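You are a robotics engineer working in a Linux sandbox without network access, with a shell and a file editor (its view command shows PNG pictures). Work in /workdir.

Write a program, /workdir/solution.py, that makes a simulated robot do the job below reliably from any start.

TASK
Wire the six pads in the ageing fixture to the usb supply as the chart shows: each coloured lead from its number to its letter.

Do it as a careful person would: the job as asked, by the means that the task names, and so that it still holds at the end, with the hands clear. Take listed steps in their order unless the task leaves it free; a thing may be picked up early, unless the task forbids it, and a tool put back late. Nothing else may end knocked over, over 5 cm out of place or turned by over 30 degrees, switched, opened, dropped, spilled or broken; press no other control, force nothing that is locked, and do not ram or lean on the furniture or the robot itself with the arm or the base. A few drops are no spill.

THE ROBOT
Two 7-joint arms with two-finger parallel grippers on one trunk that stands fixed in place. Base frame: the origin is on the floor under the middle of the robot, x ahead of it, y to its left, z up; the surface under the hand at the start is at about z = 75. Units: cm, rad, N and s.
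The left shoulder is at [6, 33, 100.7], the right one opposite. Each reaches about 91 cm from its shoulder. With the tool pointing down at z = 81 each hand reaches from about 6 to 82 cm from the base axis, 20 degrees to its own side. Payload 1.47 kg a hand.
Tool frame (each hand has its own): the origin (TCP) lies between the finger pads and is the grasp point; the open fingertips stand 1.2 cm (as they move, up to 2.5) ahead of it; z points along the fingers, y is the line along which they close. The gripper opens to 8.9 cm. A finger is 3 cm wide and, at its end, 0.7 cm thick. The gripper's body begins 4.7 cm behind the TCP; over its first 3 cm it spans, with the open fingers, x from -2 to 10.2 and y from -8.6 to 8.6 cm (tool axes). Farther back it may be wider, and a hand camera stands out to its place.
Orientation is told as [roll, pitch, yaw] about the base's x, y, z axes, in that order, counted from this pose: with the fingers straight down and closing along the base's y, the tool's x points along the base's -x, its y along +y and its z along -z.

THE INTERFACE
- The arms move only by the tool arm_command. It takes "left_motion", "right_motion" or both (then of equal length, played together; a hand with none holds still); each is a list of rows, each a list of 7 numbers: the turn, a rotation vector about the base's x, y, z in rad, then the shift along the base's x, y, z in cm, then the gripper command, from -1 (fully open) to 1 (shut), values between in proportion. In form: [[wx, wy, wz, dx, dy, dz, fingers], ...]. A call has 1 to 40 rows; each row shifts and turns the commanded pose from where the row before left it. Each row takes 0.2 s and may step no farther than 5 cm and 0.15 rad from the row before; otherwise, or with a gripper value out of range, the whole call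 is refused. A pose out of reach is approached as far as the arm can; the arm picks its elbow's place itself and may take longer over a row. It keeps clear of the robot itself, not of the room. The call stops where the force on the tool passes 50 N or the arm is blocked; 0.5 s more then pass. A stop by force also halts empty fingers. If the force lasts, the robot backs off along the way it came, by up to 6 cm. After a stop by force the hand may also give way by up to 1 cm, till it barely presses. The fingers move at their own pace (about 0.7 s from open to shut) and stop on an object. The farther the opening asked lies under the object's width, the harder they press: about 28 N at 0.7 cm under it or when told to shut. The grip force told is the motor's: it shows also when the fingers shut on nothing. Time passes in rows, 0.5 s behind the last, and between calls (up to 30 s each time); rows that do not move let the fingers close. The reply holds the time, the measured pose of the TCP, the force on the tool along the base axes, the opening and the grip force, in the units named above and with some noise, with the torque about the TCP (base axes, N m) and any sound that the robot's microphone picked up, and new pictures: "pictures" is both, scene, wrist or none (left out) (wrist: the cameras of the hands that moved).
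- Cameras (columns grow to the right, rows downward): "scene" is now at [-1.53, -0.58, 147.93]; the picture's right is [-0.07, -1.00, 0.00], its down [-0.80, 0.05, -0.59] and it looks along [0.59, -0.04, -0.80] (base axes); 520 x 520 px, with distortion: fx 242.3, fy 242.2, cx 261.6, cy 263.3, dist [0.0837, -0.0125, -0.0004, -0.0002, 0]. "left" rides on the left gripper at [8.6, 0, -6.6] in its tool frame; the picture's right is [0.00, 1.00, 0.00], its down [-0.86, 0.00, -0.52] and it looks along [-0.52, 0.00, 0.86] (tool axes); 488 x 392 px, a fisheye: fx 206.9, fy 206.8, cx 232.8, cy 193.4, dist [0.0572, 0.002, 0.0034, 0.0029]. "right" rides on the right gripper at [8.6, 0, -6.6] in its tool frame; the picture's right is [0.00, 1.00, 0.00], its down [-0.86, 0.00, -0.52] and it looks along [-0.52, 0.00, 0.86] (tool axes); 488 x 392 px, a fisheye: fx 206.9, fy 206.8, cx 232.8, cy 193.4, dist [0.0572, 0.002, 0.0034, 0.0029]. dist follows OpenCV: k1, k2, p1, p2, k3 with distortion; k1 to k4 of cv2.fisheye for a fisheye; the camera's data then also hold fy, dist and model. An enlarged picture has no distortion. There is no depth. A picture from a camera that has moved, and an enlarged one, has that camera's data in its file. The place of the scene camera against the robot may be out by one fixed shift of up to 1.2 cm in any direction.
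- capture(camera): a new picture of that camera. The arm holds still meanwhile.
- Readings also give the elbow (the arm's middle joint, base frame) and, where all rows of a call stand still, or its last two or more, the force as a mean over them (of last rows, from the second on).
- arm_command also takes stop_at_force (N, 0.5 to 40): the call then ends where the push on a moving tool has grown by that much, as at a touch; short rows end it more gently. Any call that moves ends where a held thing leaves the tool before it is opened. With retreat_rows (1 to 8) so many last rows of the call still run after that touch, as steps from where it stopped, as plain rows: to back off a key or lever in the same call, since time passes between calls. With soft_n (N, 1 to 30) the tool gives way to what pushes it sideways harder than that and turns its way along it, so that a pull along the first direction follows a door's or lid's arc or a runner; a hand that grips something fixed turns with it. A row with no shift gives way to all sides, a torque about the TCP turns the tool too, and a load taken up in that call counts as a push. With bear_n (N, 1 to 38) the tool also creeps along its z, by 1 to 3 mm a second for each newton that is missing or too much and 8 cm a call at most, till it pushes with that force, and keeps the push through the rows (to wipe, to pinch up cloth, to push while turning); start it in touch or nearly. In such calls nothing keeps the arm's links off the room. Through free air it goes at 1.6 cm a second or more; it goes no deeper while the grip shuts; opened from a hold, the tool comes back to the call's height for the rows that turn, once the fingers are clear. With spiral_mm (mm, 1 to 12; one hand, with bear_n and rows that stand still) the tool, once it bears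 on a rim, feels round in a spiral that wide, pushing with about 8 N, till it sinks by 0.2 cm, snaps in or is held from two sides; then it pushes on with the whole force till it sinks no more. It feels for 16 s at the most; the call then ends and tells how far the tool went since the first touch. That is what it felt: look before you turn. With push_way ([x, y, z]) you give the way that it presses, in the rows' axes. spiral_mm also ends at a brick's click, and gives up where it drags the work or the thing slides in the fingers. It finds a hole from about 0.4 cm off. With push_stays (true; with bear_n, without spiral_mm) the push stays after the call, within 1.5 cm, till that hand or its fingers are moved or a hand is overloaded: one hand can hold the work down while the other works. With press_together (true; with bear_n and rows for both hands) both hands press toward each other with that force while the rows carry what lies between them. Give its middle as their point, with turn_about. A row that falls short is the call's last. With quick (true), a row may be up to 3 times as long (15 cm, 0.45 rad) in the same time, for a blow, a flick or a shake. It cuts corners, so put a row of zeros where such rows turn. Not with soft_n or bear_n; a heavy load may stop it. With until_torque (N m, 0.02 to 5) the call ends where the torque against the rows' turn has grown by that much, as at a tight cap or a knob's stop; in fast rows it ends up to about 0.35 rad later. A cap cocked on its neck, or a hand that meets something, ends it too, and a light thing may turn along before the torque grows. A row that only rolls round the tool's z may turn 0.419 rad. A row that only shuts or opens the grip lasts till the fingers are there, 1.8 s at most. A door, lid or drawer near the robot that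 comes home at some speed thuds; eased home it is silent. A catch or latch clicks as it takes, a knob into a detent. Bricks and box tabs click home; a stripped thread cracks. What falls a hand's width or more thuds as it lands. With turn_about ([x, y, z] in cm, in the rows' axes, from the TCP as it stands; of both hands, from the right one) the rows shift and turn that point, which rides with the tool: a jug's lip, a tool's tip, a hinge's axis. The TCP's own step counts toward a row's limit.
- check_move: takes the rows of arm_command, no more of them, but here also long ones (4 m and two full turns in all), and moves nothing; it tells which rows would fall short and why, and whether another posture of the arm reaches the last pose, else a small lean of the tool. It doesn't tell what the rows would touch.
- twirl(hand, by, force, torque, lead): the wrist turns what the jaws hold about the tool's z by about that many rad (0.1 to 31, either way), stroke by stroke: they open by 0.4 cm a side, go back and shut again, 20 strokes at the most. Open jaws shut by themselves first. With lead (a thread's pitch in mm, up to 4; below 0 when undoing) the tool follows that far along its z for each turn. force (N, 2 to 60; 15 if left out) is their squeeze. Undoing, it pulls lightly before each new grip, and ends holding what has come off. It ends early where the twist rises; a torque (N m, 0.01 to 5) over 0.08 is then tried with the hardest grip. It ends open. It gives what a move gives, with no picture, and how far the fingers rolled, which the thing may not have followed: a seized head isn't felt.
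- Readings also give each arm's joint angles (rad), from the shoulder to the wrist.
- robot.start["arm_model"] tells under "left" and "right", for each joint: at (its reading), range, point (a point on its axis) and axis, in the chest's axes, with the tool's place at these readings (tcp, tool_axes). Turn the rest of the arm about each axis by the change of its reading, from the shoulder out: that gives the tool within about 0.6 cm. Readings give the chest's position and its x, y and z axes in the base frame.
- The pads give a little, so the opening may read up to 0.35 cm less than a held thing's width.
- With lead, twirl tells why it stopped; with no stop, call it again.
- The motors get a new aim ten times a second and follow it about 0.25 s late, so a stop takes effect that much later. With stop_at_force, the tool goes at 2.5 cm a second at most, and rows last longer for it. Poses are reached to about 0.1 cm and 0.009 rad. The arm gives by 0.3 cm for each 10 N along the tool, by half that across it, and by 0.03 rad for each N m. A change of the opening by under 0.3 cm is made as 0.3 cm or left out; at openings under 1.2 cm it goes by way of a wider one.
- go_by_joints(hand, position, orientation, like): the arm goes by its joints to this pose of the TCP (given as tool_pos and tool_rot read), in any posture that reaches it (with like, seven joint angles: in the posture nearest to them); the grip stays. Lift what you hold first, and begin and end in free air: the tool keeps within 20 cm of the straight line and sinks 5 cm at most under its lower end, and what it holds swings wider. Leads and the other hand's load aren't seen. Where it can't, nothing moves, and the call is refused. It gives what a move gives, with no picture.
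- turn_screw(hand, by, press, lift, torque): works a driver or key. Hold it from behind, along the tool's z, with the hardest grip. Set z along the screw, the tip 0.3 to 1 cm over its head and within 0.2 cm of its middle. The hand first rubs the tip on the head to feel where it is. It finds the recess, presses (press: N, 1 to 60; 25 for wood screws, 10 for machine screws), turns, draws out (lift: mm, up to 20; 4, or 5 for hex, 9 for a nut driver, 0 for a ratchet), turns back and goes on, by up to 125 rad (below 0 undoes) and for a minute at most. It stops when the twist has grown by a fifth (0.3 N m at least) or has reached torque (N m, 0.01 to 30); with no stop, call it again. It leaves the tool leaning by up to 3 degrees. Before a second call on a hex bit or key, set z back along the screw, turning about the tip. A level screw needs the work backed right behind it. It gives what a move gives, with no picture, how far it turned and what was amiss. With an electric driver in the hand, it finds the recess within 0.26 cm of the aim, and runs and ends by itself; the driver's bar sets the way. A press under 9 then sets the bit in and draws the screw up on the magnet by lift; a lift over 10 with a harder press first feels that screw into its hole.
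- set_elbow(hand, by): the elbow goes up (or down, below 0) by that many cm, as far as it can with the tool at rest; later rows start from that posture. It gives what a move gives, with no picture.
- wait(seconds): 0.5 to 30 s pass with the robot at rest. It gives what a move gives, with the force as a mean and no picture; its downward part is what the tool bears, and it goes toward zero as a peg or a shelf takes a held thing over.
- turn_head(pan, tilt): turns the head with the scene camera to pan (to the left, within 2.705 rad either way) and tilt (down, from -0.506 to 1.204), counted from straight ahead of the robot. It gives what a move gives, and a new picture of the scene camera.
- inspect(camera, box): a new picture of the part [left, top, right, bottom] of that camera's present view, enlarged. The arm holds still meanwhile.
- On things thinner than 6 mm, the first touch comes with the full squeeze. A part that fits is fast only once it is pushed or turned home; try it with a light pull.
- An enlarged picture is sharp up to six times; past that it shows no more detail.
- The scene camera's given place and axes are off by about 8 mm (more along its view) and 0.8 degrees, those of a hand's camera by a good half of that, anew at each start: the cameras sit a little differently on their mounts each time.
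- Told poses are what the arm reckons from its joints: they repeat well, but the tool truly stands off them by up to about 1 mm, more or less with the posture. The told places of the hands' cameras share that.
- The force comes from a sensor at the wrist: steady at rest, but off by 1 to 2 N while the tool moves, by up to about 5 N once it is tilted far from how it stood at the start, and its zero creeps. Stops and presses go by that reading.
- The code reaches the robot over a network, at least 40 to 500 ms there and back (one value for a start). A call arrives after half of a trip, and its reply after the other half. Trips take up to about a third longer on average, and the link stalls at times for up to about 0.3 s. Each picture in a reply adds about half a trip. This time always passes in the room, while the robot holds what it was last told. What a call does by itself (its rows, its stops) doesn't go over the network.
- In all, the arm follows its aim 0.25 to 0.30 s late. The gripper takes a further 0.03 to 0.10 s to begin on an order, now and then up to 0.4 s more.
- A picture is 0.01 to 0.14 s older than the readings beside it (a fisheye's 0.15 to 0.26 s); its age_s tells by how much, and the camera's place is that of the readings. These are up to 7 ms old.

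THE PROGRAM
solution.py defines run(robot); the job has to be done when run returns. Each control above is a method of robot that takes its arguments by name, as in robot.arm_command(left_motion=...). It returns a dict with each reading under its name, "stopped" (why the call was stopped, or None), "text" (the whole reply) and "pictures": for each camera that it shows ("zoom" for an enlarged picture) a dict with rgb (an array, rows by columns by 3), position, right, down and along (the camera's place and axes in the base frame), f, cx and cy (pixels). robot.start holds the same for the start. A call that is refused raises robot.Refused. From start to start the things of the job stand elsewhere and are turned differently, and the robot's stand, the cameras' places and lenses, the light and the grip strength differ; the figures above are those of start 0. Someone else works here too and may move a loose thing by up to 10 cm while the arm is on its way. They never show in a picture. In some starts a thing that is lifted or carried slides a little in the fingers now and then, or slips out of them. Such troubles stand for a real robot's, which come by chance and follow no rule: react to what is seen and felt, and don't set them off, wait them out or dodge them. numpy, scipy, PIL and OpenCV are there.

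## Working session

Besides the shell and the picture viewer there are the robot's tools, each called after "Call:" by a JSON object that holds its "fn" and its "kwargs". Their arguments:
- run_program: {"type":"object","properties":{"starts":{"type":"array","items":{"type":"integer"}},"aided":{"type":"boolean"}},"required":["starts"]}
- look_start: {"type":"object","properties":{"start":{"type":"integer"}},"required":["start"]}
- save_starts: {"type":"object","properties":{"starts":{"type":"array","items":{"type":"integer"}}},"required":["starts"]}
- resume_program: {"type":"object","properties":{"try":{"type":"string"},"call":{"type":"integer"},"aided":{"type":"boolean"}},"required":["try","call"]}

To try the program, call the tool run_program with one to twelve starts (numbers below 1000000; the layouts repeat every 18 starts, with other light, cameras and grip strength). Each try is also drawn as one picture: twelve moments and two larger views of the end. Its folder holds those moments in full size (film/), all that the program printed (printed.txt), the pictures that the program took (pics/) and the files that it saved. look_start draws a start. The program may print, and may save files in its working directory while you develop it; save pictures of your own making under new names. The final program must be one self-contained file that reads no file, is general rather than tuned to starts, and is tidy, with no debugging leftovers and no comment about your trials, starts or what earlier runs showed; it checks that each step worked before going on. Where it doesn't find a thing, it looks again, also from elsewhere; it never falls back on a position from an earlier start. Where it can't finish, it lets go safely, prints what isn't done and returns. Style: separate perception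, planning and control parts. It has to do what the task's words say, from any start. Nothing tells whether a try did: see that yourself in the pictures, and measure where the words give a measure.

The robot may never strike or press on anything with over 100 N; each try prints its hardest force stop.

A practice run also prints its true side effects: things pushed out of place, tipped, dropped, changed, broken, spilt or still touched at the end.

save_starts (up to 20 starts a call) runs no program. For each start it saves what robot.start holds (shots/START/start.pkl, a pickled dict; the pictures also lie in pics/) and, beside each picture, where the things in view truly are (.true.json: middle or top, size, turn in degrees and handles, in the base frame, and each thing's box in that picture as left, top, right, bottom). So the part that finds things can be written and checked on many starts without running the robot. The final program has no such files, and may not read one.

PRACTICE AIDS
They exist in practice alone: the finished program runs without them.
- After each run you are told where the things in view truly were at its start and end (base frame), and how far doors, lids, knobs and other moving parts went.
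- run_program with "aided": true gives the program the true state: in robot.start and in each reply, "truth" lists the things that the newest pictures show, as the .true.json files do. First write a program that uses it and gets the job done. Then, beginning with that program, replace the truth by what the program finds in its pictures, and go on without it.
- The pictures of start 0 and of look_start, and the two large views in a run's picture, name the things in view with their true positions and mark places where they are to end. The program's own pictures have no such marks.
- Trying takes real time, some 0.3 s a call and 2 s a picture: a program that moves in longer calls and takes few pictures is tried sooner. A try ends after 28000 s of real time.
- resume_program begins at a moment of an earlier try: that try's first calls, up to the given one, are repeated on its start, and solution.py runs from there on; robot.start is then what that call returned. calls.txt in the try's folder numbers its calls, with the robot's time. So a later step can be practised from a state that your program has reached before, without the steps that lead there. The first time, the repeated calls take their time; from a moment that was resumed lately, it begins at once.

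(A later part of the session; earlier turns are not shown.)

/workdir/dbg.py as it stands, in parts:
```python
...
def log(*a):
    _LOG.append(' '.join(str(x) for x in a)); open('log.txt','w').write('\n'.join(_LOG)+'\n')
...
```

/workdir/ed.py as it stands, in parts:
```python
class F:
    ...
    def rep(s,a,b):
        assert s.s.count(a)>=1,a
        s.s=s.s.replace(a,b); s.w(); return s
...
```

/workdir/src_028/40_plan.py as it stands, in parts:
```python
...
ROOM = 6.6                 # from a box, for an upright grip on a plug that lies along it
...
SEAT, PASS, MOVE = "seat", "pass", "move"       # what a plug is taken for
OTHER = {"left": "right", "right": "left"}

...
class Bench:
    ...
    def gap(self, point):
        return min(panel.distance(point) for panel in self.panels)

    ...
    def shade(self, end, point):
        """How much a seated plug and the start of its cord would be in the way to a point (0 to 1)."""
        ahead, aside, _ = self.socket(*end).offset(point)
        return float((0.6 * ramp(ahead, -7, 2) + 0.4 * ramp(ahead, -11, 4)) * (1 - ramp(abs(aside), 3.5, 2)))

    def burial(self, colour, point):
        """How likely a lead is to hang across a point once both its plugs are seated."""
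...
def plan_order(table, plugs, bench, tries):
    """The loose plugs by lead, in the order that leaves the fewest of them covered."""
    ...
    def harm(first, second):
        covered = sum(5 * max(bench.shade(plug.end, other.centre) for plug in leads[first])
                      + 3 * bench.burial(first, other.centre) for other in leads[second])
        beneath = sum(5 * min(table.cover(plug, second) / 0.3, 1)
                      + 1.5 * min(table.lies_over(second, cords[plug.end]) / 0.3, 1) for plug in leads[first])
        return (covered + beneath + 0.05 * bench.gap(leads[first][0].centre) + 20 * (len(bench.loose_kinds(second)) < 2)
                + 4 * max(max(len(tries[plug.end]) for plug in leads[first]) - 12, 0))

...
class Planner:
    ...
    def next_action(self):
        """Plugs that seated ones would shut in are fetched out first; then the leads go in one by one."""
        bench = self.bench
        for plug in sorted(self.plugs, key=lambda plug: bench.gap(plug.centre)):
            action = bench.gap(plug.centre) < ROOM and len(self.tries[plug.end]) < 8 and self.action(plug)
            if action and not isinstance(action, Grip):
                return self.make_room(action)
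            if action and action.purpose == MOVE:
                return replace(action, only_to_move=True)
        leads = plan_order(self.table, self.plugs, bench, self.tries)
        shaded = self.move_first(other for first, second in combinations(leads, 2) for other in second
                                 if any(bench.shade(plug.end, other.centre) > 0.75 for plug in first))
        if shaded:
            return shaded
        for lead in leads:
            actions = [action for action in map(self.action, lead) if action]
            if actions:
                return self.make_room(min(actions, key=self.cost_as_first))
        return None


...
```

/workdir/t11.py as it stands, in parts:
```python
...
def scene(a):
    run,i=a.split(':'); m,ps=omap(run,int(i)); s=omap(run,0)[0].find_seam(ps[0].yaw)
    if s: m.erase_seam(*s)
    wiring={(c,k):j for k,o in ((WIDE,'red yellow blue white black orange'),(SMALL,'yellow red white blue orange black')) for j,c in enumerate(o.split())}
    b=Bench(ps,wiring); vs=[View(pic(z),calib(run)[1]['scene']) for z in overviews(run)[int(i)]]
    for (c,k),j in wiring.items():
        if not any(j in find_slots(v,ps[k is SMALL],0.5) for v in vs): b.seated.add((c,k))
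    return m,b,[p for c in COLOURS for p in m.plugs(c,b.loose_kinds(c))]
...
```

```bash
cd /workdir && cat src/20_bench.py src/25_calib.py && cat dev.py t13.py hv2.py od.py sm.py ed.py t10.py
```

```text
# =============================================================================
# Perception: the socket rows and the chart
# =============================================================================

@dataclass
class Panel:
    """A row of six sockets; yaw is the way in which a plug goes in."""
    centre: np.ndarray
    yaw: float

    def sockets(self):
        return self.centre + np.outer(2.5 - np.arange(6), across(self.yaw)) * SOCKET_PITCH

    def with_neighbours(self):
        """This row, and the two that it could be mistaken for: one socket to either side."""
        return [Panel(self.centre + n * SOCKET_PITCH * across(self.yaw), self.yaw) for n in (0, -1, 1)]

    def distance(self, points):
        """Level distance of points from the box."""
        d = np.asarray(points) - self.centre
        ahead = np.abs(d @ heading(self.yaw) - BOX_DEPTH / 2) - BOX_DEPTH / 2
        aside = np.abs(d @ across(self.yaw)) - BOX_WIDTH / 2
        return np.hypot(np.maximum(ahead, 0), np.maximum(aside, 0))


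def grey(rgb):
    return rgb.astype(np.float32).mean(-1)


def ink(rgb, size):
    """How much darker than its ground each pixel is (0 to 1), for marks under size pixels."""
    level = cv2.GaussianBlur(grey(rgb), (0, 0), 0.5)
    ground = cv2.morphologyEx(cv2.GaussianBlur(level, (0, 0), 1.0), cv2.MORPH_CLOSE,
                              np.ones((size, size), np.uint8))
    return np.clip(1 - level / (ground + 1), 0, 1)


def blobs(mask, least):
    """The pixels (column, row) of each connected part of a mask."""
    labels, _ = ndimage.label(mask, np.ones((3, 3)))
    found = []
    for i, where in enumerate(ndimage.find_objects(labels), 1):
        rows, columns = np.nonzero(labels[where] == i)
        if len(rows) >= least:
            found.append(np.column_stack([columns + where[1].start, rows + where[0].start]))
    return found


def find_panels(view):
    """The rows of six dark slots in a picture of the head camera, the widest slots first."""
    level = (TABLE_Z + SOCKET_HEIGHT) * UP
    size = int(view.focal[0] / 60) | 1
    darkness = ink(view.rgb, size)
    marks, widths = [], []
    for pixels in blobs(darkness > 0.25, 3):
        middle = view.on_plane(pixels.mean(0), level)
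        ahead = (middle - view.position) * [1, 1, 0]
        if middle[0] < 0 or np.linalg.norm(ahead) > 130:
            continue
        on_face = view.on_plane(pixels, middle, np.array([1.0, 0.0, 0.0]))
        width, height = on_face[:, 1:].std(0) * 12 ** 0.5
        if 0.6 < width < 2.0 and height < min(0.75 * width, 1.1):
            marks.append(middle)
            widths.append(width)
    marks, widths, rows = np.array(marks), np.array(widths), []
    for a, b in combinations(range(len(marks)), 2):
        span = (marks[a] - marks[b]) * np.sign(marks[a][1] - marks[b][1])
        yaw = np.arctan2(-span[0], span[1])
        if abs(np.linalg.norm(span) - 5 * SOCKET_PITCH) > 1.0 or abs(yaw) > 0.8:
            continue
        expected = np.linspace(marks[a], marks[b], 6)
        gaps = np.linalg.norm(expected[:, None] - marks, axis=-1)
        if gaps.min(1).max() < 0.35:
            members = gaps.argmin(1)
            rows.append((widths[members].mean(), Panel(marks[members].mean(0), yaw)))
    return [panel for _, panel in sorted(rows, key=lambda row: -row[0])]


def find_slots(view, panel, reach):
    """The pixels of the middles of the panel's slots, by socket, sought within reach (cm)."""
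    step, found = 0.04, {}
    for index, socket in enumerate(panel.sockets()):
        points = patch(socket, -across(panel.yaw), -UP, 3.0 + 2 * reach, 1.6 + 2 * reach, step)
        sight = socket - view.position
        if not view.shows(socket, 8) or sight @ heading(panel.yaw) < 0.3 * np.linalg.norm(sight):
            continue
        level = cv2.GaussianBlur(grey(view.sample(points)), (0, 0), 1.0)
        ground = cv2.morphologyEx(level, cv2.MORPH_CLOSE, np.ones((31, 31), np.uint8))
        darkness = 1 - level / (ground + 1)
        nearest = reach
        for cells in blobs(darkness > 0.4, 60):
            width, height = cells.std(0) * step * 12 ** 0.5
            filled = len(cells) * step ** 2 / (width * height + 1e-6)
            if not (0.75 < width < 1.6 and 0.2 < height < 0.8 and filled > 0.9):
                continue
            near = np.zeros(level.shape, np.uint8)
            near[cells[:, 1], cells[:, 0]] = 1
            weight = np.clip(darkness - 0.25, 0, 0.3) * cv2.dilate(near, np.ones((5, 5), np.uint8))
            middle = (points * weight[..., None]).sum((0, 1)) / weight.sum()
            if np.linalg.norm(middle - socket) < nearest:
                nearest, found[index] = np.linalg.norm(middle - socket), view.project(middle)
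    return found


def find_again(view, panel):
    """The panel where this view has it, if that is a few cm from where it is thought to be."""
    shifts = sorted(product(range(-3, 4), repeat=2), key=np.linalg.norm)
    return max((Panel(panel.centre + [x, y, 0], panel.yaw) for x, y in shifts),
               key=lambda shifted: len(find_slots(view, shifted, 0.7)))


def glyph(darkness):
    """A printed sign, centred and scaled to a standard size, as a unit vector."""
    moments = cv2.moments(darkness)
    x, y = moments["m10"] / moments["m00"], moments["m01"] / moments["m00"]
    sx, sy = np.sqrt(np.array([moments["mu20"], moments["mu02"]]) / moments["m00"]) / 7
    shape = cv2.warpAffine(darkness, np.array([[sx, 0, x - 16 * sx], [0, sy, y - 16 * sy]]), (33, 33),
                           flags=cv2.INTER_LINEAR | cv2.WARP_INVERSE_MAP)
    shape = cv2.GaussianBlur(shape, (0, 0), 1.5)
    shape -= shape.mean()
    return shape.ravel() / np.linalg.norm(shape)


def read_labels(view, panel):
    """The signs printed over the panel's sockets."""
    signs = []
    for socket in panel.sockets():
        points = patch(socket + LABEL_HEIGHT * UP, -across(panel.yaw), -UP, 2.8, 2.4, 0.04)
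        level = grey(view.sample(points))
        darkness = 1 - level / np.percentile(level, 70)
        signs.append(glyph(np.clip(darkness / darkness.max() - 0.25, 0, 1).astype(np.float32)))
    return np.array(signs)


def name_colour(rgb, paper):
    """The name of a printed colour, seen beside white paper."""
    colour = np.float32(rgb / paper)
    hue, saturation, value = cv2.cvtColor(colour[None, None], cv2.COLOR_RGB2HSV)[0, 0]
    if value < 0.4:
        return "black"
    if saturation < 0.3:
        return "white"
    hues = {"red": 0, "orange": 22, "yellow": 48, "blue": 220}
    return min(hues, key=lambda name: abs(wrap(np.radians(hue - hues[name]))))


def find_bars(rgb):
    """The left and right ends of the chart's strongly coloured bars, from the top."""
    hue, saturation, value = cv2.split(cv2.cvtColor(rgb, cv2.COLOR_RGB2HSV))
    coloured = np.uint8((saturation > 120) & (value > 50) & ((hue < 35) | (hue > 100)))
    bars = []
    for pixels in blobs(cv2.morphologyEx(coloured, cv2.MORPH_CLOSE, np.ones((1, 15), np.uint8)), 60):
        middle = pixels.mean(0)
        axis = np.linalg.svd(pixels - middle, full_matrices=False)[2][0]
        axis = axis * np.sign(axis[0])
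        along, aside = (pixels - middle) @ axis, (pixels - middle) @ [-axis[1], axis[0]]
        length, thickness = np.ptp(along), np.ptp(aside) + 1
        if 5 < length / thickness < 16 and axis[0] > 0.85 and len(pixels) > 0.5 * length * thickness:
            bars.append((middle + along.min() * axis, middle + along.max() * axis))
    bars, stack = np.array(bars).reshape(-1, 2, 2), np.zeros((0, 2, 2))
    for bar in bars:
        span = bar[1] - bar[0]
        offsets = (bars - bar) @ np.array([span, [-span[1], span[0]]]).T / (span @ span)
        alike = bars[(np.abs(offsets) < [0.2, 0.9]).all((1, 2))]
        if len(alike) > len(stack):
            stack = alike[np.argsort(alike[:, 0, 1])]
    return stack if len(stack) >= 3 else None


def read_chart(rgb):
    """Each colour's pair of signs (left, right of its bar), or None if the chart isn't clear."""
    bars = find_bars(rgb)
    if bars is None:
        return None
    unit, margin = 300, 150
    drop = unit * np.linalg.norm(bars[-1].mean(0) - bars[0].mean(0)) / np.linalg.norm(bars[:, 1] - bars[:, 0], axis=1).mean()
    top = unit - drop / 2
    corners = np.float32([[margin, top], [margin + unit, top], [margin, top + drop], [margin + unit, top + drop]])
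    sheet = cv2.warpPerspective(rgb, cv2.getPerspectiveTransform(np.float32(bars[[0, -1]].reshape(4, 2)), corners),
                                (2 * unit, 2 * unit))
    darkness = ink(sheet, 31)
    columns = []
    for low, high in ((margin - 110, margin - 10), (margin + unit + 10, margin + unit + 110)):
        signs = []
        for pixels in blobs(darkness > 0.35, 60):
            (left, upper), (right, lower) = pixels.min(0), pixels.max(0)
            if low < left and right < high and 26 < lower - upper < 60 and right - left > 10:
                cut = darkness[max(upper - 2, 0):lower + 3, left - 2:right + 3]
                signs.append(((upper + lower) // 2, glyph(np.clip(cut / cut.max() - 0.25, 0, 1))))
        columns.append([s for s in signs if sum(abs(s[0] - other[0]) < 15 for other in signs) == 1])
    chart = {}
    for row, number in columns[0]:
        for other_row, letter in columns[1]:
            if abs(row - other_row) < 10:
                line = sheet[row - 4:row + 5].astype(np.float32)
                paper = np.median(line[:, margin - 22:margin - 10], (0, 1))
                colour = name_colour(np.median(line[:, margin + 12:margin + 50], (0, 1)), paper)
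                if colour in chart:
                    return None
                chart[colour] = (number, letter)
    return chart if len(chart) == 6 else None


def match_signs(signs, labels):
    """For each of the chart's signs the socket that bears it, or None if that is in doubt."""
    likeness = np.array(signs) @ labels.T
    _, order = linear_sum_assignment(-likeness)
    matched = likeness[:, order]
    own = np.diag(matched)
    lead = own[:, None] + own[None, :] - matched - matched.T + np.eye(len(own))
    return order if own.min() > 0.6 and lead.min() > 0.05 else None


# =============================================================================
# Perception: where the cameras truly sit
# =============================================================================

def adjust(sightings, panels, errors, spread, free_panels):
    """Fits the cameras' errors (and the panels, if free) to the slots that were seen.

    sightings: (camera, picture, panel's index, {socket: pixel}); spread: how far
    off (rad, cm) a camera may be.  Returns the panels, the errors and the misfit in cm.
    """
    cameras = sorted({sighting[0] for sighting in sightings})
    known = np.array([[*panel.centre, panel.yaw] for panel in panels])

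    def unpack(x):
        rows = known + free_panels * x[:known.size].reshape(known.shape)
        return ([Panel(row[:3], row[3]) for row in rows],
                {**errors, **dict(zip(cameras, x[known.size:].reshape(-1, 6)))})

    def misses(x):
        fitted, offsets = unpack(x)
        gaps = []
        for camera, picture, index, slots in sightings:
            view = View(picture, offsets[camera])
            sights = fitted[index].sockets()[list(slots)] - view.position
            gaps.append(np.cross(sights, view.rays(np.reshape(list(slots.values()), (-1, 2)))))
        return np.concatenate(gaps)

    def residuals(x):
        fitted, offsets = unpack(x)
        priors = [offsets[camera] / np.repeat(spread, 3) for camera in cameras]
        heights = [(panel.centre[2] - TABLE_Z - SOCKET_HEIGHT) / 0.02 for panel in fitted]
        return np.concatenate([misses(x).ravel() / 0.04, *priors, heights, x[:known.size] / 3])

    start = np.concatenate([np.zeros(known.size), *(errors[camera] for camera in cameras)])
    x = least_squares(residuals, start, loss="soft_l1", f_scale=2.0, x_scale="jac").x
    return (*unpack(x), float(np.median(np.linalg.norm(misses(x), axis=1))))


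import json, glob, os, re, cv2, numpy as np
from mont import mont
_src=''.join(open(f).read() for f in sorted(glob.glob('/workdir/src/*.py')))
exec(compile(_src,'solution_all','exec'))
def pic(path):
    path=path.replace('.png','')
    d=json.load(open(path+'.json')); d['rgb']=cv2.imread(path+'.png')[:,:,::-1].copy()
    return d
def truth(i):
    th={}
    for c in ['scene','left','right']:
        for t in json.load(open(f'/workdir/shots/{i}/pics/000_{c}.true.json'))['things']: th[t['name']]=t
    return th
def save(ims,cols=3,scale=1,out='/workdir/view/a.png'):
    mont([np.ascontiguousarray(i[:,:,::-1]) if i.ndim==3 else i for i in ims],out,cols,scale)
# plans on recorded overviews: t13.py RUN:idx[:end] ...
from t11 import *
exec(open('dbg.py').read())
ims=[]
for a in sys.argv[1:]:
    m,b,plugs=scene(a); im=canvas(m); t=time.time()
    for c,k in b.seated:
        if (c,k.other) not in b.seated and (c,k.other) not in [p.end for p in plugs]:
            l=m.lost_plug(b.seated_plug(c,k)); plugs+=[l]*bool(l)
    P=Planner(m,plugs,b,defaultdict(list)); g=P.next_action(); print(a[4:],'%.1fs'%(time.time()-t),re.sub(r'\[.*\]','',describe(g)) if g else None)
    for p in plugs:
        q=P.action(p)
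        if isinstance(q,Pull):
            cv2.arrowedLine(im,px(m,q.pose.position),px(m,q.goal.position),(255,255,255),2,tipLength=0.1); cv2.line(im,px(m,q.pose.position),px(m,p.centre),(255,0,255),1)
        if isinstance(q,Sweep): s=q.pose.withdrawn(-FINGERTIP).position; cv2.arrowedLine(im,px(m,s),px(m,s+q.way),(255,255,0),2)
        cv2.putText(im[::-1,::-1].copy(),'',(0,0),0,1,0)
    im=done(im,a,500)
    for p in plugs:
        q=P.action(p); x,y=px(m,p.centre); k=500/(m.rgb.shape[1]-300)
        cv2.putText(im,'%s%.0f'%(type(q).__name__[0] if not isinstance(q,Grip) else q.purpose[0],q.cost if q else 0),(int((m.rgb.shape[1]-x-150)*k)+6,int((m.rgb.shape[0]-y-20)*k)-4),0,0.4,(255,255,255),1)
    ims.append(im)
save(ims,3,1)
# hv2.py FILE.. : in-hand pictures with the fitted model
from dev import *
import pickle,sys,dev
def load(f):
    d=pickle.load(open(f,'rb')); v=d['pose']; d['P']=Pose(v[:3],v[5],v[4],v[3]); d['view']=View(d['picture'],d['error']); K=WIDE if d['kind']=='wide' else SMALL
    d['H']=Held(Plug(d['colour'],K,np.zeros(3),0),d['held'],d['flipped']); return d
if __name__=='__main__':
    ims=[]
    for f in sys.argv[1:]:
        d=load(f); dev.DRAW=D={}
        r=held_roll(d['view'],d['P'],d['H'],d['width'])
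        model,(y,x),im,s=D[r]; im=np.ascontiguousarray(im); im2=im.copy()
        im2[y:y+160,x:x+70][np.abs(model).max(-1)>0]=(255,0,255)
        o=max((k for k in D if k*r<0),key=lambda k:D[k][3],default=r)
        out=cv2.resize(np.hstack([im,im2]),None,fx=1.2,fy=1.2)
        cv2.putText(out,f[10:].replace('/hand',':')[4:-6]+' f%d w%.2f'%(d['flipped'],d['width']),(2,12),0,0.42,(255,255,0),1)
        cv2.putText(out,'%d:%.1f %d:%.1f'%(np.degrees(r),s,np.degrees(o),D[o][3]),(2,246),0,0.42,(255,255,0),1); ims.append(out)
    save(ims,7,1)
# od.py PREFIX.. : order of leads, actions per lead, pops
import sys,glob,re,collections
rows=[]
for p in sys.argv[1:]:
  for d in glob.glob(f'runs/{p}_start*'):
    try: L=open(d+'/log.txt').read().split('\n')
    except: continue
    n=collections.Counter(); order=[]; cur=None; pops=collections.Counter(); t=0
    for l in L:
        m=re.match(r'(\d+) seated \d+ seen \d+ (\w+) (\w+)',l)
        if m: cur=m.group(3); n[cur]+=1; t=m.group(1)
        if l.startswith('  bear') and 'snap' in l and cur not in order: order.append(cur)
        if l.startswith('  !!') and 'pop' in l: pops[cur]+=1
    s=int(d.split('start')[1]); rows.append((s%18,s,t,' '.join('%s%d%s'%({'black':'K'}.get(c,c[0].upper()),n[c],'!'*pops[c]) for c in order)))
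for r in sorted(rows): print(*r)
import sys,re
def summarize(run,lo=0,hi=99):
    L=open(f'runs/{run}/log.txt').read().split('\n'); acts=[]
    for l in L:
        if re.match(r'\d+ seated',l): acts.append([l])
        elif acts: acts[-1].append(l)
    for i,a in enumerate(acts):
        if not lo<=i<=hi: continue
        h=a[0].split(); plan=next((l[7:] for l in a if l.startswith('  plan')),None)
        d=(plan or ' '.join(h[5:])); d=re.sub(r' cost\S+| \[\]$|entry\[ ?-?0\. +-?0\. +-?0\.\]|entry$| lean0.00| esc0.0| w1\.[36]| off-0\.[789]| in-?0|direct |deg','',d); d=re.sub(r'SWEEP \[.*','SWEEP',d); d=re.sub(r' +',' ',d); d=re.sub(r'\((-?\d+)\.\d (-?\d+)\.\d\) -?\d+',r'\1,\2',d); d=d.replace('small ','s').replace('wide ','w').replace(' | ',' ').replace('entry','L').replace('yaw','y'); d=re.sub(r' s1\.[1-9]\d(?!E)','',d)
        o=[]; last=None
        for l in a[1:]:
            w=l.split()
            if not w: continue
            if w[0]=='close' and not plan: o.append('close:'+l[8:60])
            elif w[0]=='down' and abs(float(w[1]))>0.1: o.append('dn'+w[1])
            elif w[0]=='entered' and abs(float(w[1]))>0.1: o.append('en'+w[1])
            elif w[0]=='*passed': o.append('PASSED'+l.split(' w ')[1].split()[0])
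            elif w[0]=='landed' and abs(float(w[1]))>0.1: o.append('ld'+w[1])
            elif w[0] in('grip','high'): o.append(w[0][0]+l.split(' w ')[1].split()[0])
            elif w[0]=='touch': o.append('t'+w[1]+('' if w[2]=='True' else '!'))
            elif w[0]=='probe': o.append('p')
            elif w[0]=='bear':
                if 'snap' in l: o.append('S'+w[1])
                elif w[1]=='24': o.append('JAM')
                elif w[1]=='-2.5': v=[float(x) for x in l[l.index('[')+1:l.index(']')].split()]; o.append('[%.2f %.2f]'%tuple(v[1:]) if max(map(abs,v[1:]))>0.12 else '')
            elif w[0]=='carried' and 'stopped' in l: o.append('SNAG'+re.search(r'F (\[.*?\])',l).group(1))
            elif w[0]=='carried' and float(l.split(' w ')[1].split()[0])<0.2: o.append('LOST')
            elif w[0]=='laid': v=eval(re.search(r'\[.*?\]',l).group(0)); o.append('laid(%.0f %.0f %.2f)'%(v[0],v[1],v[2]-77.55))
            elif w[0]=='!!': o.append('!!'+l[l.index('['):][:34])
            elif w[0] in('OUT','toppled','swept','entry','slide'): o.append(' '.join(w[:3 if w[0]=='OUT' else 1]))
            elif w[0].startswith('*'): o.append(l.strip())
        s=' '.join(o); s=re.sub(r'(p )(p )+',lambda m:'p*%d '%(len(m.group(0))//2),s)
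        print(i,h[0],'%s+%s'%(h[2],h[4]),d,'=>',s)
if __name__=='__main__':
    summarize(sys.argv[1],*map(int,sys.argv[2:]))
class F:
    def __init__(s,p): s.p='/workdir/'+p; s.s=open(s.p).read()
    def rep(s,a,b):
        assert s.s.count(a)>=1,a
        s.s=s.s.replace(a,b); s.w(); return s
    def between(s,a,b,new):
        i=s.s.index(a); j=s.s.index(b,i) if b else len(s.s); s.s=s.s[:i]+new+s.s[j:]; s.w(); return s
    def w(s): open(s.p,'w').write(s.s)
from dev import *
from t9 import *
ims=[]
for a in sys.argv[1:]:
    run,i=a.split(':'); ps,err=calib(run)
    vs=[View(pic(z),err['scene']) for z in overviews(run)[int(i)]]
    mid=(ps[0].centre+ps[1].centre)/2
    P=patch(np.array([mid[0]-13,mid[1],75.4]),np.array([0,-1.,0]),np.array([-1.,0,0]),75,36,0.15)
    out=np.zeros(P.shape,np.uint8)
    for v in vs:
        m=v.shows(P); out[m]=np.clip(v.sample(P,levelled(v))[m]*255,0,255)
    for g in (0,10,20): out[int((5+g)/0.15),::6]=255
    cv2.putText(out,a[4:],(4,230),0,0.5,(255,255,0),1); ims.append(out)
save(ims,3,1)
```

```bash
cd /workdir && python3 od.py 019 023 024 028; cat t11.py t9.py | head -70; nproc
```

```text
0 0 1210 R2 B4 O2 W2 K3 Y7
0 36 786 R2 B4 O2 W2 K2 Y2
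1 1 1344 W3 B10 K2 R10! Y1
1 1 1658 K5 W11 B10 O4
1 19 1286 R5 W5! B6 O3 K2 Y2
1 37 1342 R6 B6 W4! Y2 O3 K2
2 2 889 O2 W4 B4 K2 R2 Y2
2 38 1028 W4 B4 O3 R2 Y2 K5
3 3 1506 B2 R2 Y2 K4 O3 W11
3 21 922 O2 W4 R2 B3 K4 Y2
4 4 1119 W5 O2 R3 B6 K2 Y2
4 40 1004 W4 O2 B4 R3 K2 Y2
5 5 1143 W5 B5 R2 K2 Y2 O4
5 23 1176 W4 B2 R2 K2 O6 Y2
6 6 1092 W4 B7 O2 K2 R2 Y8
6 6 958 W4 O2 K3 B5 R2 Y2
6 42 1108 W4 O3 B7! K2 R2 Y2
7 7 1063 B2 R2 O2 W8! K2 Y2
7 7 1501 B2 R4 O3! W12 K2 Y2
7 25 1062 O2 B2 R2 K2 W10 Y2
8 8 1023 R3 O2 B5 K2 W7 Y2
8 8 1649 R3 O2 B13 K8 W6!!! Y3
8 26 1632 R4 B4 W16 O3! K4 Y3
8 44 1026 R4 O2 B2 W4 K7 Y2
9 9 1698 W4 B2 O2 K40 R2 Y2
9 27 816 W4 B2 R2 Y2 O2 K2
10 10 836 W3 B3 R2 K2 Y2 O2
10 46 1266 W6 B4 R2 K5 Y3 O4!
11 11 722 W2 B2 R2 O2 K2 Y3
11 29 751 W2 B3 R2 O2 K2 Y3
12 12 894 B3 W4 R2 Y2 O2 K2
12 30 894 W5 R2 B4 Y2 O3 K3
13 13 1362 B3 K2 W2 O4 R2 Y11
13 13 995 B3 K2 W2 O5 R2 Y2
13 31 1342 B4 W5 O9! K2 R2 Y2
13 49 945 B4 W2 O2 K2 R2 Y2
14 14 1088 Y2 O2 W4 K2 R2 B12
14 32 1152 Y2 O2 W4 R2 K5 B12
14 50 2158 Y6! O20! W4 R2 B14!
15 15 986 B4 R2 Y2 O2 K5 W3
15 51 951 R2 W3 B5 O2 Y2 K2
16 16 1399 B3 R11 Y2 W10 O2 K2
16 16 1647 B3 R13! K10 Y2 O2 W7!
16 34 1353 B6 R4 Y2 O2 W5 K2
16 52 1387 B3 R5 Y2 O2 K5 W14
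17 17 1135 W5 O2 B3! R2 K7 Y2
17 35 1652 W4 O2 B2 R2 K22! Y2
17 53 1114 W4 O2 B5 R2 K8 Y2
# traces: t11.py RUN:idx ...
from dev import *
from t9 import *
def scene(a):
    run,i=a.split(':'); m,ps=omap(run,int(i)); s=omap(run,0)[0].find_seam(ps[0].yaw)
    if s: m.erase_seam(*s)
    wiring={(c,k):j for k,o in ((WIDE,'red yellow blue white black orange'),(SMALL,'yellow red white blue orange black')) for j,c in enumerate(o.split())}
    b=Bench(ps,wiring); vs=[View(pic(z),calib(run)[1]['scene']) for z in overviews(run)[int(i)]]
    for (c,k),j in wiring.items():
        if not any(j in find_slots(v,ps[k is SMALL],0.5) for v in vs): b.seated.add((c,k))
    return m,b,[p for c in COLOURS for p in m.plugs(c,b.loose_kinds(c))]
def canvas(m): return np.uint8(np.clip(m.rgb*255,0,255))*np.uint8(1)
def px(m,p): return tuple(int(v) for v in ((np.asarray(p)[:2]-m.points[0,0,:2])/m.step)[::-1])
def done(im,a,w=750,crop=(150,-150)):
    im=np.ascontiguousarray(im[::-1,::-1][20:,crop[0]:crop[1]]); im=cv2.resize(im,None,fx=w/im.shape[1],fy=w/im.shape[1],interpolation=cv2.INTER_AREA); cv2.putText(im,a[4:],(4,im.shape[0]-6),0,0.5,(255,255,0),1); return im
if __name__=='__main__':
    ims=[]
    for a in sys.argv[1:]:
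        m,b,plugs=scene(a); im=canvas(m); t=time.time(); L=[]
        im[m.shares['black']>0.5]=(60,0,90)
        for p in plugs:
            c=m.trace_cord(p,30)
            for q in c[::2]: cv2.circle(im,px(m,q),2,(0,255,0) if p.kind is WIDE else (255,0,255),-1)
        for c,k in b.seated:
            if (c,k.other) in b.seated: continue
            s=b.socket(c,k); tw=Plug(c,k,s.position-k.length/2*b.forward,s.yaw); l=m.lost_plug(tw); L.append((c,len(m.trace_cord(tw,60))/2))
            if l: cv2.arrowedLine(im,px(m,l.tail()),px(m,l.centre+heading(l.yaw)),(255,255,255),3)
        print(a,len(b.seated),len(plugs),'%.1fs'%(time.time()-t),L); ims.append(done(im,a))
    save(ims,2,1)
from dev import *
import sys,ast,time
from ov import overviews
from t6 import draw
def calib(run):
    L=open(f'runs/{run}/log.txt').read().split('\n')
    l=[x for x in L if re.match(r'\[[\d, ]*\] \[\[',x)][0]
    l=re.sub(r'np\.float64\((.*?)\)',r'\1',l)
    ps=[Panel(np.array(p[:3]),p[3]) for p in ast.literal_eval(re.search(r'\[\[.*\]\]',l).group(0))]
    l=[x for x in L if "'scene'" in x][0]
    return ps,{k:np.array(v) for k,v in ast.literal_eval(re.search(r'\{.*\}',l).group(0)).items()}
def omap(run,i):
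    ps,err=calib(run)
    vs=[View(pic(z),err['scene']) for z in overviews(run)[i]]
    mid=(ps[0].centre+ps[1].centre)/2*[1,1,0]+[-17,0,TABLE_Z]
    return TableMap(vs,ps,mid,(42,110),0.08),ps
if __name__=='__main__':
    exec(open('dbg.py').read())
    ims=[]
    for i in map(int,sys.argv[2:]):
        m,ps=omap(sys.argv[1],i); t=time.time()
        plugs=[p for c in COLOURS for p in m.plugs(c,(WIDE,SMALL))]
        print(i,'%.1fs'%(time.time()-t),[describe(p) for p in plugs])
        ims.append(draw(m,plugs)); ims.append(np.uint8(np.dstack([m.shares['black'],m.shares['white'],m.shares['metal']])*255)[::-1,::-1])
    save(ims,1 if len(ims)<3 else 2,1 if len(ims)<3 else 0.55)
2
```

```bash
cd /workdir && python3 t13.py 028_start37:0 024_start25:0 028_start44:0 028_start50:0 028_start52:0 028_start42:0
```

```text
start37:0 0.4s wide blue (55.9 -20.3) 78deg s1.40 | r MOVE off-0.7 in0 yaw-282 lean0.00 esc0.0 cost5.7 entry
start25:0 0.4s wide white (44.0 10.9) -64deg s1.40 | r MOVE off-0.7 in0 yaw-64 lean0.00 esc2.5 cost5.2 entry
start44:0 0.3s wide red (51.0 3.5) -100deg s1.48 | r MOVE off-0.7 in0 yaw-100 lean0.00 esc0.0 cost5.2 entry
start50:0 0.4s wide white (55.5 -2.7) -76deg s1.45 | r MOVE off-0.7 in0 yaw-76 lean0.00 esc0.0 cost5.2 entry
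start52:0 0.4s wide red (60.4 -13.2) -92deg s1.55 | r MOVE off-0.7 in0 yaw-92 lean0.00 esc0.0 cost5.2 entry
start42:0 0.4s wide blue (51.0 1.3) 102deg s1.41 | l MOVE off-0.7 in0 yaw102 lean0.00 esc0.0 cost5.2 entry
```

View /workdir/view/a.png

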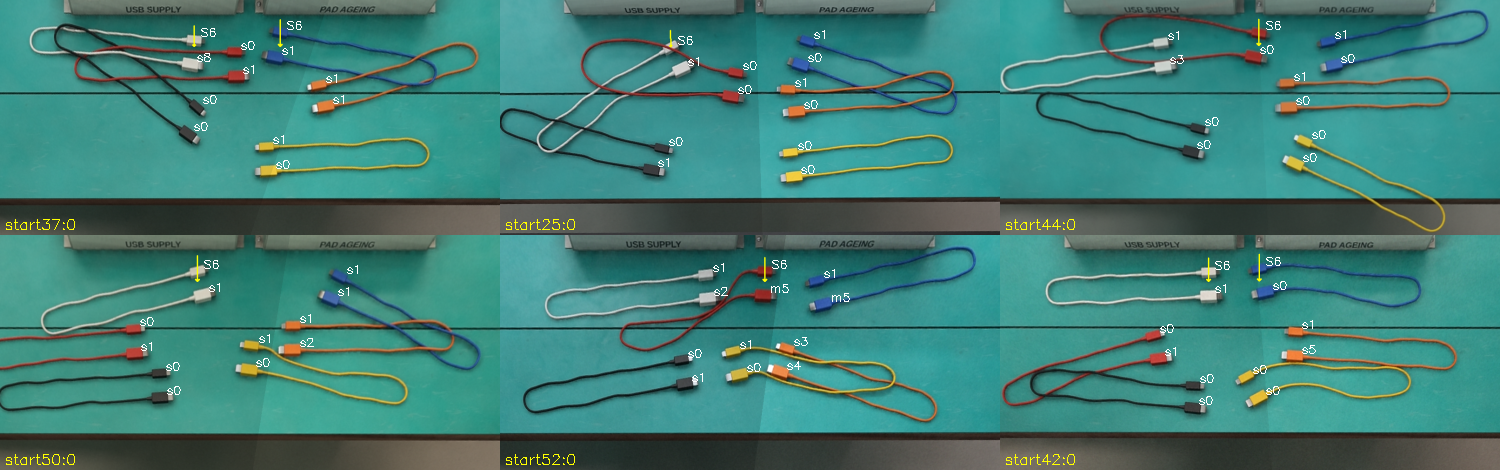

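```bash
cd /workdir && cat > t15.py <<'EOF'
# order of leads at the first SEAT action of recorded runs: t15.py RUN..
from t11 import *
import dev
exec(open('dbg.py').read())
for run in sys.argv[1:]:
    L=[l for l in open(f'runs/{run}/log.txt').read().split('\n') if re.match(r'\d+ seated',l)]
    i=next(k for k,l in enumerate(L) if 'direct' in l)
    m,b,plugs=scene(f'{run}:{i}'); out=[]
    for w in (0,0.2,0.35):
        dev.NEAR=w
        out.append(''.join({'black':'K'}.get(l[0].colour,l[0].colour[0].upper()) for l in plan_order(m,plugs,b,defaultdict(list))))
    print(int(run.split('start')[1])%18,run,i,*out,' '.join('%s%s%.0f'%({'black':'K'}.get(p.colour,p.colour[0].upper()),p.kind.name[0],b.gap(p.centre)) for p in plugs if b.gap(p.centre)<13))
EOF
python3 - <<'EOF'
from ed import F
F('src/40_plan.py').rep("""                      + 3 * bench.burial(first, other.centre) for other in leads[second])""","""                      + 3 * bench.burial(first, other.centre) + NEAR * np.clip(14 - bench.gap(other.centre), 0, 8)
                      for other in leads[second])""").rep("OTHER = {","NEAR = 0.35 #DBG\nOTHER = {")
EOF
python3 t15.py 028_start36 028_start37 028_start38 024_start21 028_start40 024_start23 028_start42 024_start25 028_start44 024_start26 024_start27 028_start46 024_start29 024_start30 028_start49 028_start50 028_start51 028_start52 028_start53
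```

```text
0 028_start36 2 RBOWKY WRBOKY WRBOKY Rw11 Rs7 Bs8 Ww9 Ws5
1 028_start37 3 RWBOKY RWBOKY RWBOKY Rw11 Rs8 Os13 Bw12 Bs7 Ww10 Ws8
2 028_start38 4 WBORYK WBORYK WBORYK Os10 Bw11 Bs6 Ww13 Ws8
3 024_start21 2 OWBRYK WBROYK WBROYK Bw8 Bs4 Ww12 Ws6
4 028_start40 5 ORWBKY WOBRKY WOBRKY Ow12 Os8 Bs8 Ww10 Ws7
5 024_start23 2 WBROKY WBROKY BWROKY Bw9 Bs5 Ww12 Ws10
6 028_start42 4 WOBKRY WBOKRY WBOKRY Bw9 Bs8 Ws8
7 024_start25 2 OBRKWY BROWKY BROWKY Rs10 Bw9 Bs5 Ws8
8 028_start44 2 ROBWKY BRWOKY BRWOKY Rw12 Rs8 Os12 Bw9 Bs5 Ww9 Ws5
8 024_start26 2 ROBWKY BRWOKY BRWOKY Rw13 Rs8 Os12 Bw9 Bs5 Ww9 Ws5
9 024_start27 2 WBRYOK WBRYOK WBRYOK Rs12 Bw9 Bs5 Ww12 Ws7
10 028_start46 4 WBRKYO WBRKYO WBRKYO Bw13 Bs8 Ww13 Ws8
11 024_start29 0 WBROKY WBROKY WBROKY Bw10 Bs6 Ww9 Ws5
12 024_start30 4 WRBYOK WBRYOK WBRYOK Rs10 Bw11 Bs8 Ww10 Ws8
13 028_start49 0 BWOKRY BWOKRY BWOKRY Ow13 Os9 Bw9 Bs5 Ww8 Ws4
14 028_start50 2 YOBWRK BWRYOK BWRYOK Bw9 Bs5 Ww10 Ws8
15 028_start51 3 RWBOKY WBROKY WBROKY Rs11 Bw13 Bs9 Ww9 Ws5
16 028_start52 2 BWRKYO BWRKYO BWRKYO Rw13 Rs8 Bw10 Bs6 Ww9 Ws4
17 028_start53 2 WOBRKY WBRYOK BWRYOK Rs13 Bw9 Bs5 Ws8
```

```bash
cd /workdir && python3 sm.py 028_start52; python3 t10.py 028_start52:2 028_start52:4 028_start52:6 028_start52:8 028_start52:15 028_start52:18
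```

```text
0 46 0+12 wred 60,-13 r MOVE y-92  => g1.64 laid(55 -12 0.12)
1 91 0+12 sred 64,-13 r SWEEP => swept
2 123 0+12 sblue 62,-22 r off-0.9 y-257 lean-0.17  => g1.36 *roll-4 t0.01 p S19 
3 188 1+11 wblue 58,-22 r MOVE y-284 L[0. 0.] => g1.64 laid(44 -4 0.83)
4 251 1+11 wblue 44,-3 l off-0.7 y101 esc2.5 L[0. 0.] => g1.64 t0.18 p S17 
5 310 2+10 swhite 64,-3 r SWEEP => swept
6 346 2+9 sred 60,-13 r off-0.8 y-95  => g1.32 t0.13 p S19 
7 400 3+8 wred 55,-13 r PULL at(50,-3) by(-2,12) => g0.28 SNAG[0.3, 0.7, -0.3]
8 431 3+8 wred 54,-12 l off-0.7 in2 y283 esc3.0 L[0. 0.] => g1.64 t0.33 p S19 
9 513 4+7 syellow 50,-7 r off-0.8 y-257 L[0. 0.] => g1.27 t0.22 p S19 
10 580 5+6 wyellow 46,-9 l off-0.7 y100  => g1.64 t0.13 p S20 
11 643 6+5 wwhite 59,-3 l PULL at(61,22) by(-5,15) => g0.28
12 685 6+5 sorange 51,-17 r off-0.9 y-288 L[0. 0.] => g1.27 t0.14 p S19 
13 752 7+4 worange 49,-17 r off-0.7 y-248 L[0. 0.] => g1.64 t0.34 p S19 
14 811 8+3 wblack 45,0 l off-1.2 in-1 y281 esc2.5 L[-0.5 0.9] => g1.64 t0.32 p*4 S20 [0.08 0.69]
15 899 9+3 sblack 49,-2 r off-0.9 in1 y-116 esc3.0 L[0. 0.] => ld0.42 g0.76
16 927 9+3 sblack 49,-3 l PULL at(53,7) by(-2,9) => g0.32
17 952 9+3 sblack 49,5 l PASS off2.0 y90  => g1.32
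18 972 9+3 sblack 50,5 r off-0.9 y-90  => g1.32 t-0.07 p S17 
19 1040 10+2 wwhite 59,11 l PULL at(58,22) by(-1,16) => dn0.32 g0.0
20 1069 10+2 wwhite 59,11 l PULL at(57,26) by(-1,12) => dn0.30 g0.0
21 1097 10+2 wwhite 59,11 l PULL at(58,21) by(-1,16) => dn0.32 g0.0
22 1116 10+2 wwhite 59,11 l PULL at(58,25) by(-2,12) => dn0.31 g0.0
23 1144 10+2 wwhite 59,11 l PULL at(58,23) by(-2,16) => dn0.31 g0.0
24 1162 10+2 wwhite 59,11 l PULL at(58,20) by(-3,16) => dn0.30 g0.0
25 1181 10+2 wwhite 59,11 l PULL at(57,27) by(-1,12) => g0.28
26 1218 10+2 wwhite 59,10 s1.05 l PULL at(57,18) by(-6,6) => g0.28
27 1247 10+2 wwhite 54,17 l off-0.7 y300 L[0. 0.] => g1.64 t0.29 p S19 
28 1312 11+1 swhite 65,17 s1.02 l SWEEP => swept
29 1337 11+1 swhite 61,15 l MOVE in-1 y273 esc2.5  => g1.27 laid(50 14 0.25)
30 1387 11+1 swhite 49,13 r off-0.8 y-121  => g1.27 t0.08 p S19 
```

View /workdir/view/a.png

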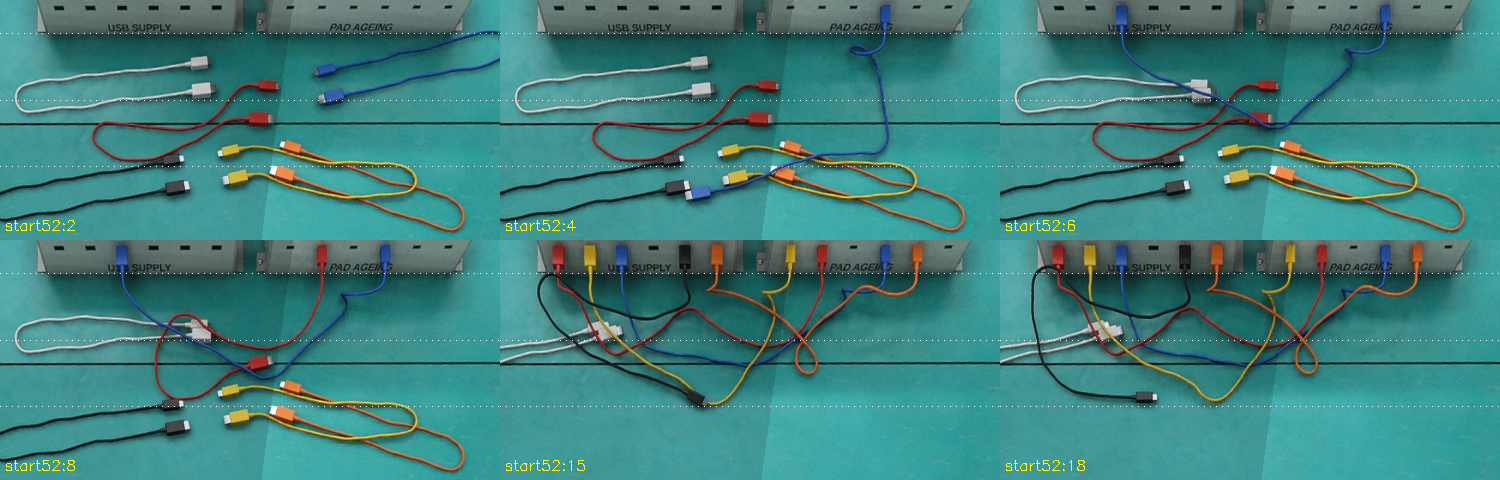

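```bash
cd /workdir && python3 - <<'EOF'
from ed import F
F('src/40_plan.py').rep("NEAR = 0.35 #DBG\n","").rep("NEAR * np.clip(14 - bench.gap(other.centre), 0, 8)","0.25 * max(14 - bench.gap(other.centre), 0)").rep("""                                 if any(bench.shade(plug.end, other.centre) > 0.75 for plug in first))""","""                                 if bench.gap(other.centre) < ROOM - 1.0
                                 or any(bench.shade(plug.end, other.centre) > 0.75 for plug in first))""")
EOF
ls runs/028_start42 | head -20; sed -n 200,206p runs/028_start42/calls.txt | cut -c1-400
```

```text
calls.txt
film
film.png
hand13_1.pkl
log.txt
pics
printed.txt
solution.py
200 451.0 s arm_command
201 452.7 s arm_command
202 454.0 s arm_command
203 457.0 s arm_command
204 457.9 s arm_command
205 459.3 s arm_command
206 460.4 s arm_command
```

```bash
cd /workdir && for r in 024_start31 028_start42 028_start46 028_start50 024_start26; do echo == $r; grep -n -B3 -A2 "!!.*pop" runs/$r/log.txt | cut -c1-150 | grep -v "^--" | sed 's/^[0-9]*[-:]//' | head -14; done; echo; for r in runs/024_start* runs/028_start*; do grep -c "carried.*stopped" $r/log.txt; done | tr '\n' ' '
```

```text
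== 024_start31
  down 0.35 734s [62.12, -15.18, 77.9, 0.0, 0.0, -4.88] F [-0.7, 0.0, 0.7] w 1.8 0.0 stopped in row 6 (right hand): the force on the to
  grip 735s [62.12, -15.18, 77.9, 0.0, 0.0, -4.88] F [0.2, 0.1, -0.3] w 0.24 28.0 
  carried 736s [62.13, -15.15, 78.48, 0.0, 0.0, -4.88] F [0.0, 0.2, -0.4] w 0.24 28.1 
  !! 744.0 arm_command ['pop'] None
  carried 744s [58.08, -3.92, 78.74, 0.01, -0.0, -4.57] F [0.0, -0.3, -0.4] w 0.24 27.4 
  carried 745s [58.16, -3.71, 77.86, -0.0, 0.0, -4.57] F [0.2, -0.1, 0.2] w 0.24 27.7 
== 028_start42
  down -0.04 502s [47.8, -13.35, 77.51, 0.0, 0.0, -1.73] F [0.2, -0.2, 0.7] w 1.68 0.1 stopped in row 7 (right hand): the force on the to
  grip 504s [47.8, -13.36, 77.51, 0.0, 0.0, -1.73] F [0.1, -0.4, 0.9] w 0.28 27.8 
  carried 505s [47.74, -13.34, 78.1, 0.0, 0.0, -1.73] F [-0.2, -0.4, 0.1] w 0.28 28.1 
  !! 512.4 arm_command ['pop'] None
  carried 512s [45.81, -25.21, 78.8, -0.0, -0.0, -1.76] F [0.1, -0.2, 0.2] w 0.2 27.8 
  carried 514s [45.92, -25.15, 77.86, 0.0, 0.0, -1.75] F [0.3, -0.1, 0.3] w 0.2 28.1 
== 028_start46
  carried 1025s [47.58, -3.65, 83.96, -0.0, 0.0, 0.6] F [0.4, 0.1, 0.0] w 1.28 27.4 
  carried 1026s [47.6, -3.67, 84.02, 0.0, -0.0, 0.6] F [0.7, 0.4, -0.4] w 1.28 26.7 
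  carried 1036s [54.15, -18.65, 83.96, 0.0, -0.0, 0.15] F [0.6, 0.8, -0.2] w 1.31 26.8 stopped in row 15 (right hand): the force on the t
  !! 1037.1 arm_command ['pop'] None
  carried 1037s [54.13, -18.67, 84.07, -0.0, -0.0, 0.14] F [0.7, 0.5, -0.3] w 1.31 26.7 
  carried 1039s [52.14, -16.65, 84.01, 0.0, 0.0, 0.15] F [1.0, -0.5, -0.2] w 1.28 26.4 
== 028_start50
  down 0.03 1178s [46.02, -26.45, 77.58, 0.01, 0.01, -0.2] F [-0.3, -0.7, 0.5] w 1.76 0.2 stopped in row 7 (right hand): the force on the to
  grip 1179s [46.02, -26.45, 77.57, 0.01, 0.01, -0.2] F [-0.2, -0.8, 0.1] w 0.41 24.3 
  carried 1180s [46.01, -26.42, 78.14, 0.01, 0.01, -0.2] F [-0.2, -0.4, -0.3] w 0.41 23.8 
  !! 1181.2 arm_command ['pop'] stopped in row 5 (right hand): the force on the tool changed by as much as was asked; the commanded pose now lies 
  carried 1191s [41.65, -15.19, 78.73, 0.0, -0.0, -0.84] F [-0.1, -0.6, -0.3] w 0.41 23.8 
  carried 1192s [41.77, -15.21, 77.85, -0.0, 0.0, -0.84] F [-0.4, -0.9, 0.0] w 0.41 23.9 
  *search []
  *search []
1595 seated 8 seen 4 wide yellow (66.0 13.4) 3deg s0.00 | l SWEEP [61.3 11.2 77.5 -0.5  0.   1.6] [-7.5 -0.  -0. ] cost8.2
  !! 1602.3 arm_command ['pop'] stopped in row 14 (left hand): the force on the tool changed by as much as was asked; the commanded pose now lies 
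1609 seated 8 seen 4 wide yellow (61.2 12.7) 8deg s0.64E | r SWEEP [58.5 10.5 77.5  0.5  0.  -1.6] [-4.7 -0.  -0. ] cost7.3
  down -0.05 1628s [58.51, 10.54, 77.4, 0.5, -0.0, -1.56] F [-0.5, -0.3, -0.6] w 0.0 18.4 stopped in row 9 (right hand): the force on the to
  carried 1713s [41.93, -18.23, 78.11, 0.0, 0.0, -0.21] F [0.2, -0.1, 0.8] w 0.28 23.8 
  carried 1718s [35.11, -12.35, 78.91, -0.0, -0.0, -0.81] F [1.0, -0.5, 0.9] w 0.28 23.8 
== 024_start26
  carried 909s [41.99, -6.47, 78.23, 0.0, -0.0, 1.54] F [-0.2, 1.1, -0.5] w 1.63 28.3 
  carried 912s [41.99, -6.41, 84.04, 0.0, -0.0, 1.55] F [0.0, 1.2, -0.7] w 1.63 27.9 
  carried 914s [42.02, -6.43, 84.07, -0.01, 0.01, 1.55] F [0.1, 0.9, -0.7] w 1.63 27.8 
  !! 921.8 arm_command ['pop'] None
  carried 922s [51.59, 9.08, 83.97, 0.0, 0.0, 0.01] F [-0.3, 0.9, -0.8] w 1.63 28.3 
  carried 924s [53.75, 9.24, 84.07, 0.0, -0.01, 0.0] F [-0.1, 1.0, -0.7] w 1.63 28.1 

1 0 0 0 2 0 0 0 0 2 1 0 0 1 0 0 1 0 1 0 6 0 1 0 
```

```bash
cd /workdir && python3 sm.py 028_start50 20 60 | cut -c1-190; python3 sm.py 028_start37 6 9
```

```text
20 1028 9+3 sblue 51,-26 r off-0.9 in2 y15 esc3.0 L[0. 0.] => en0.63 dn0.61 g0.0 *search [] *search [] *search [] *search []
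21 1112 9+3 sblue 56,-30 s0.00 r PULL at(48,-29) by(-4,8) => g0.36 SNAG[1.8, -1.8, 0.3] *search [] *search [] *search [] *search []
22 1168 9+3 sblue 54,-29 s0.00 r PULL at(46,-26) by(-4,11) => g0.41 !!['pop'] stopped in row 5 (right ha OUT orange small
23 1202 8+4 sorange 53,-28 s1.02E r off-0.9 y-79  => g0.8
24 1222 8+4 sorange 53,-28 s1.03E r MOVE in1 y-78 esc3.0  => g0.8 laid(39 -23 0.01) *search ['small orange (38.1 -24.9) -79deg s1.21']
25 1278 8+4 sorange 38,-24 l PASS off2.0 y80  => g1.48 h1.48 *roll-16 PASSED0.0 laid(48 -5 0.70)
26 1359 8+4 sorange 46,-5 r PULL at(44,-8) by(-6,-11) => dn0.19 g0.28
27 1388 8+4 sorange 43,-13 r PULL at(47,-14) by(4,-15) => dn0.15 g0.28 SNAG[1.3, 1.0, 0.1]
28 1412 8+4 sorange 43,-13 l PASS off2.0 y156 L[0. 0.] => ld0.28 dn0.17 g1.53 h1.53 *roll30 PASSED0.8 laid(45 -20 0.95)
29 1506 8+4 sblue 47,-23 r off-0.8 in1 y-32 esc3.0  => g1.32 t0.02 p S19  OUT yellow wide *search [] *search [] *search [] *search []
30 1595 8+4 wyellow 66,13 s0.00 l SWEEP => !!['pop'] stopped in row 14 (left ha
31 1609 8+4 wyellow 61,12 s0.64E r SWEEP => swept
32 1641 8+4 wyellow 58,15 l SWEEP => swept
33 1670 8+4 sorange 57,-25 r PULL at(49,-28) by(-13,10) => dn0.31 g0.32 SNAG[3.2, 0.4, -0.2]
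34 1699 8+4 sorange 47,-25 l PULL at(42,-18) by(-7,6) => g0.28 !!['pop'] None OUT orange wide
35 1729 7+5 wyellow 56,17 l off-0.7 in-2 y56 L[0. 0.] => g1.64 t0.19 p S19 
36 1784 8+4 worange 51,-11 r PULL at(40,-17) by(-2,-20) => g0.28
37 1822 8+4 worange 43,-28 r off-0.7 y-309  => g1.64 t0.16 p S19 
38 1883 9+3 sorange 45,-21 l PASS off2.0 y107 L[1. 0.] => ld0.49 dn0.21 g1.53 h0.88 *roll88 laid(40 -26 0.89)
39 1935 9+3 sorange 41,-22 l PASS off2.0 y95 L[0. 0.] => ld0.55 g1.53 h1.53 *roll-30 PASSED0.84 laid(40 -9 1.32)
40 2021 9+3 sorange 42,-12 l PULL at(39,-10) by(-3,5) => g0.52
41 2041 9+3 sorange 42,-11 l PULL at(39,-10) by(-3,5) => g0.52
42 2062 9+3 sorange 42,-11 r MOVE in-1 y-31 esc2.5 L[1. 1.7] => en0.55 dn0.47 g0.0
43 2091 9+3 sorange 40,-13 s1.04 r MOVE in-2 y-52 esc2.5 L[0. 0.] => ld0.25 en1.07 dn0.17 g0.8 laid(38 -18 0.25)
44 2138 9+3 sorange 50,-12 s1.04 r PULL at(53,-14) by(-18,9) => dn0.68 g0.0
45 2158 9+3 sorange 39,-17 s1.08 l PASS off2.1 y145 esc2.5 L[0. 0.] => ld0.32 dn0.16 !![] stopped in row 1 (left hand): t g0.8 SNAG[-3.5, -7.0, 4.5] laid(40 -23 0.29)
6 343 2+9 sblue 56,-20 s1.04 r SWEEP => swept
7 370 2+10 swhite 55,-6 l PULL at(57,7) by(-8,5) => g0.24 SNAG[2.4, -0.6, -0.1] !!['pop, thud'] None OUT red wide
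8 406 1+11 wred 44,21 l off-0.7 y74  => g1.77 h1.68 *roll2 t0.54 p JAM t0.01 p JAM laid(50 -6 0.38)
9 527 1+11 wred 51,-6 s0.89E l off-0.7 y16  => g0.93
```

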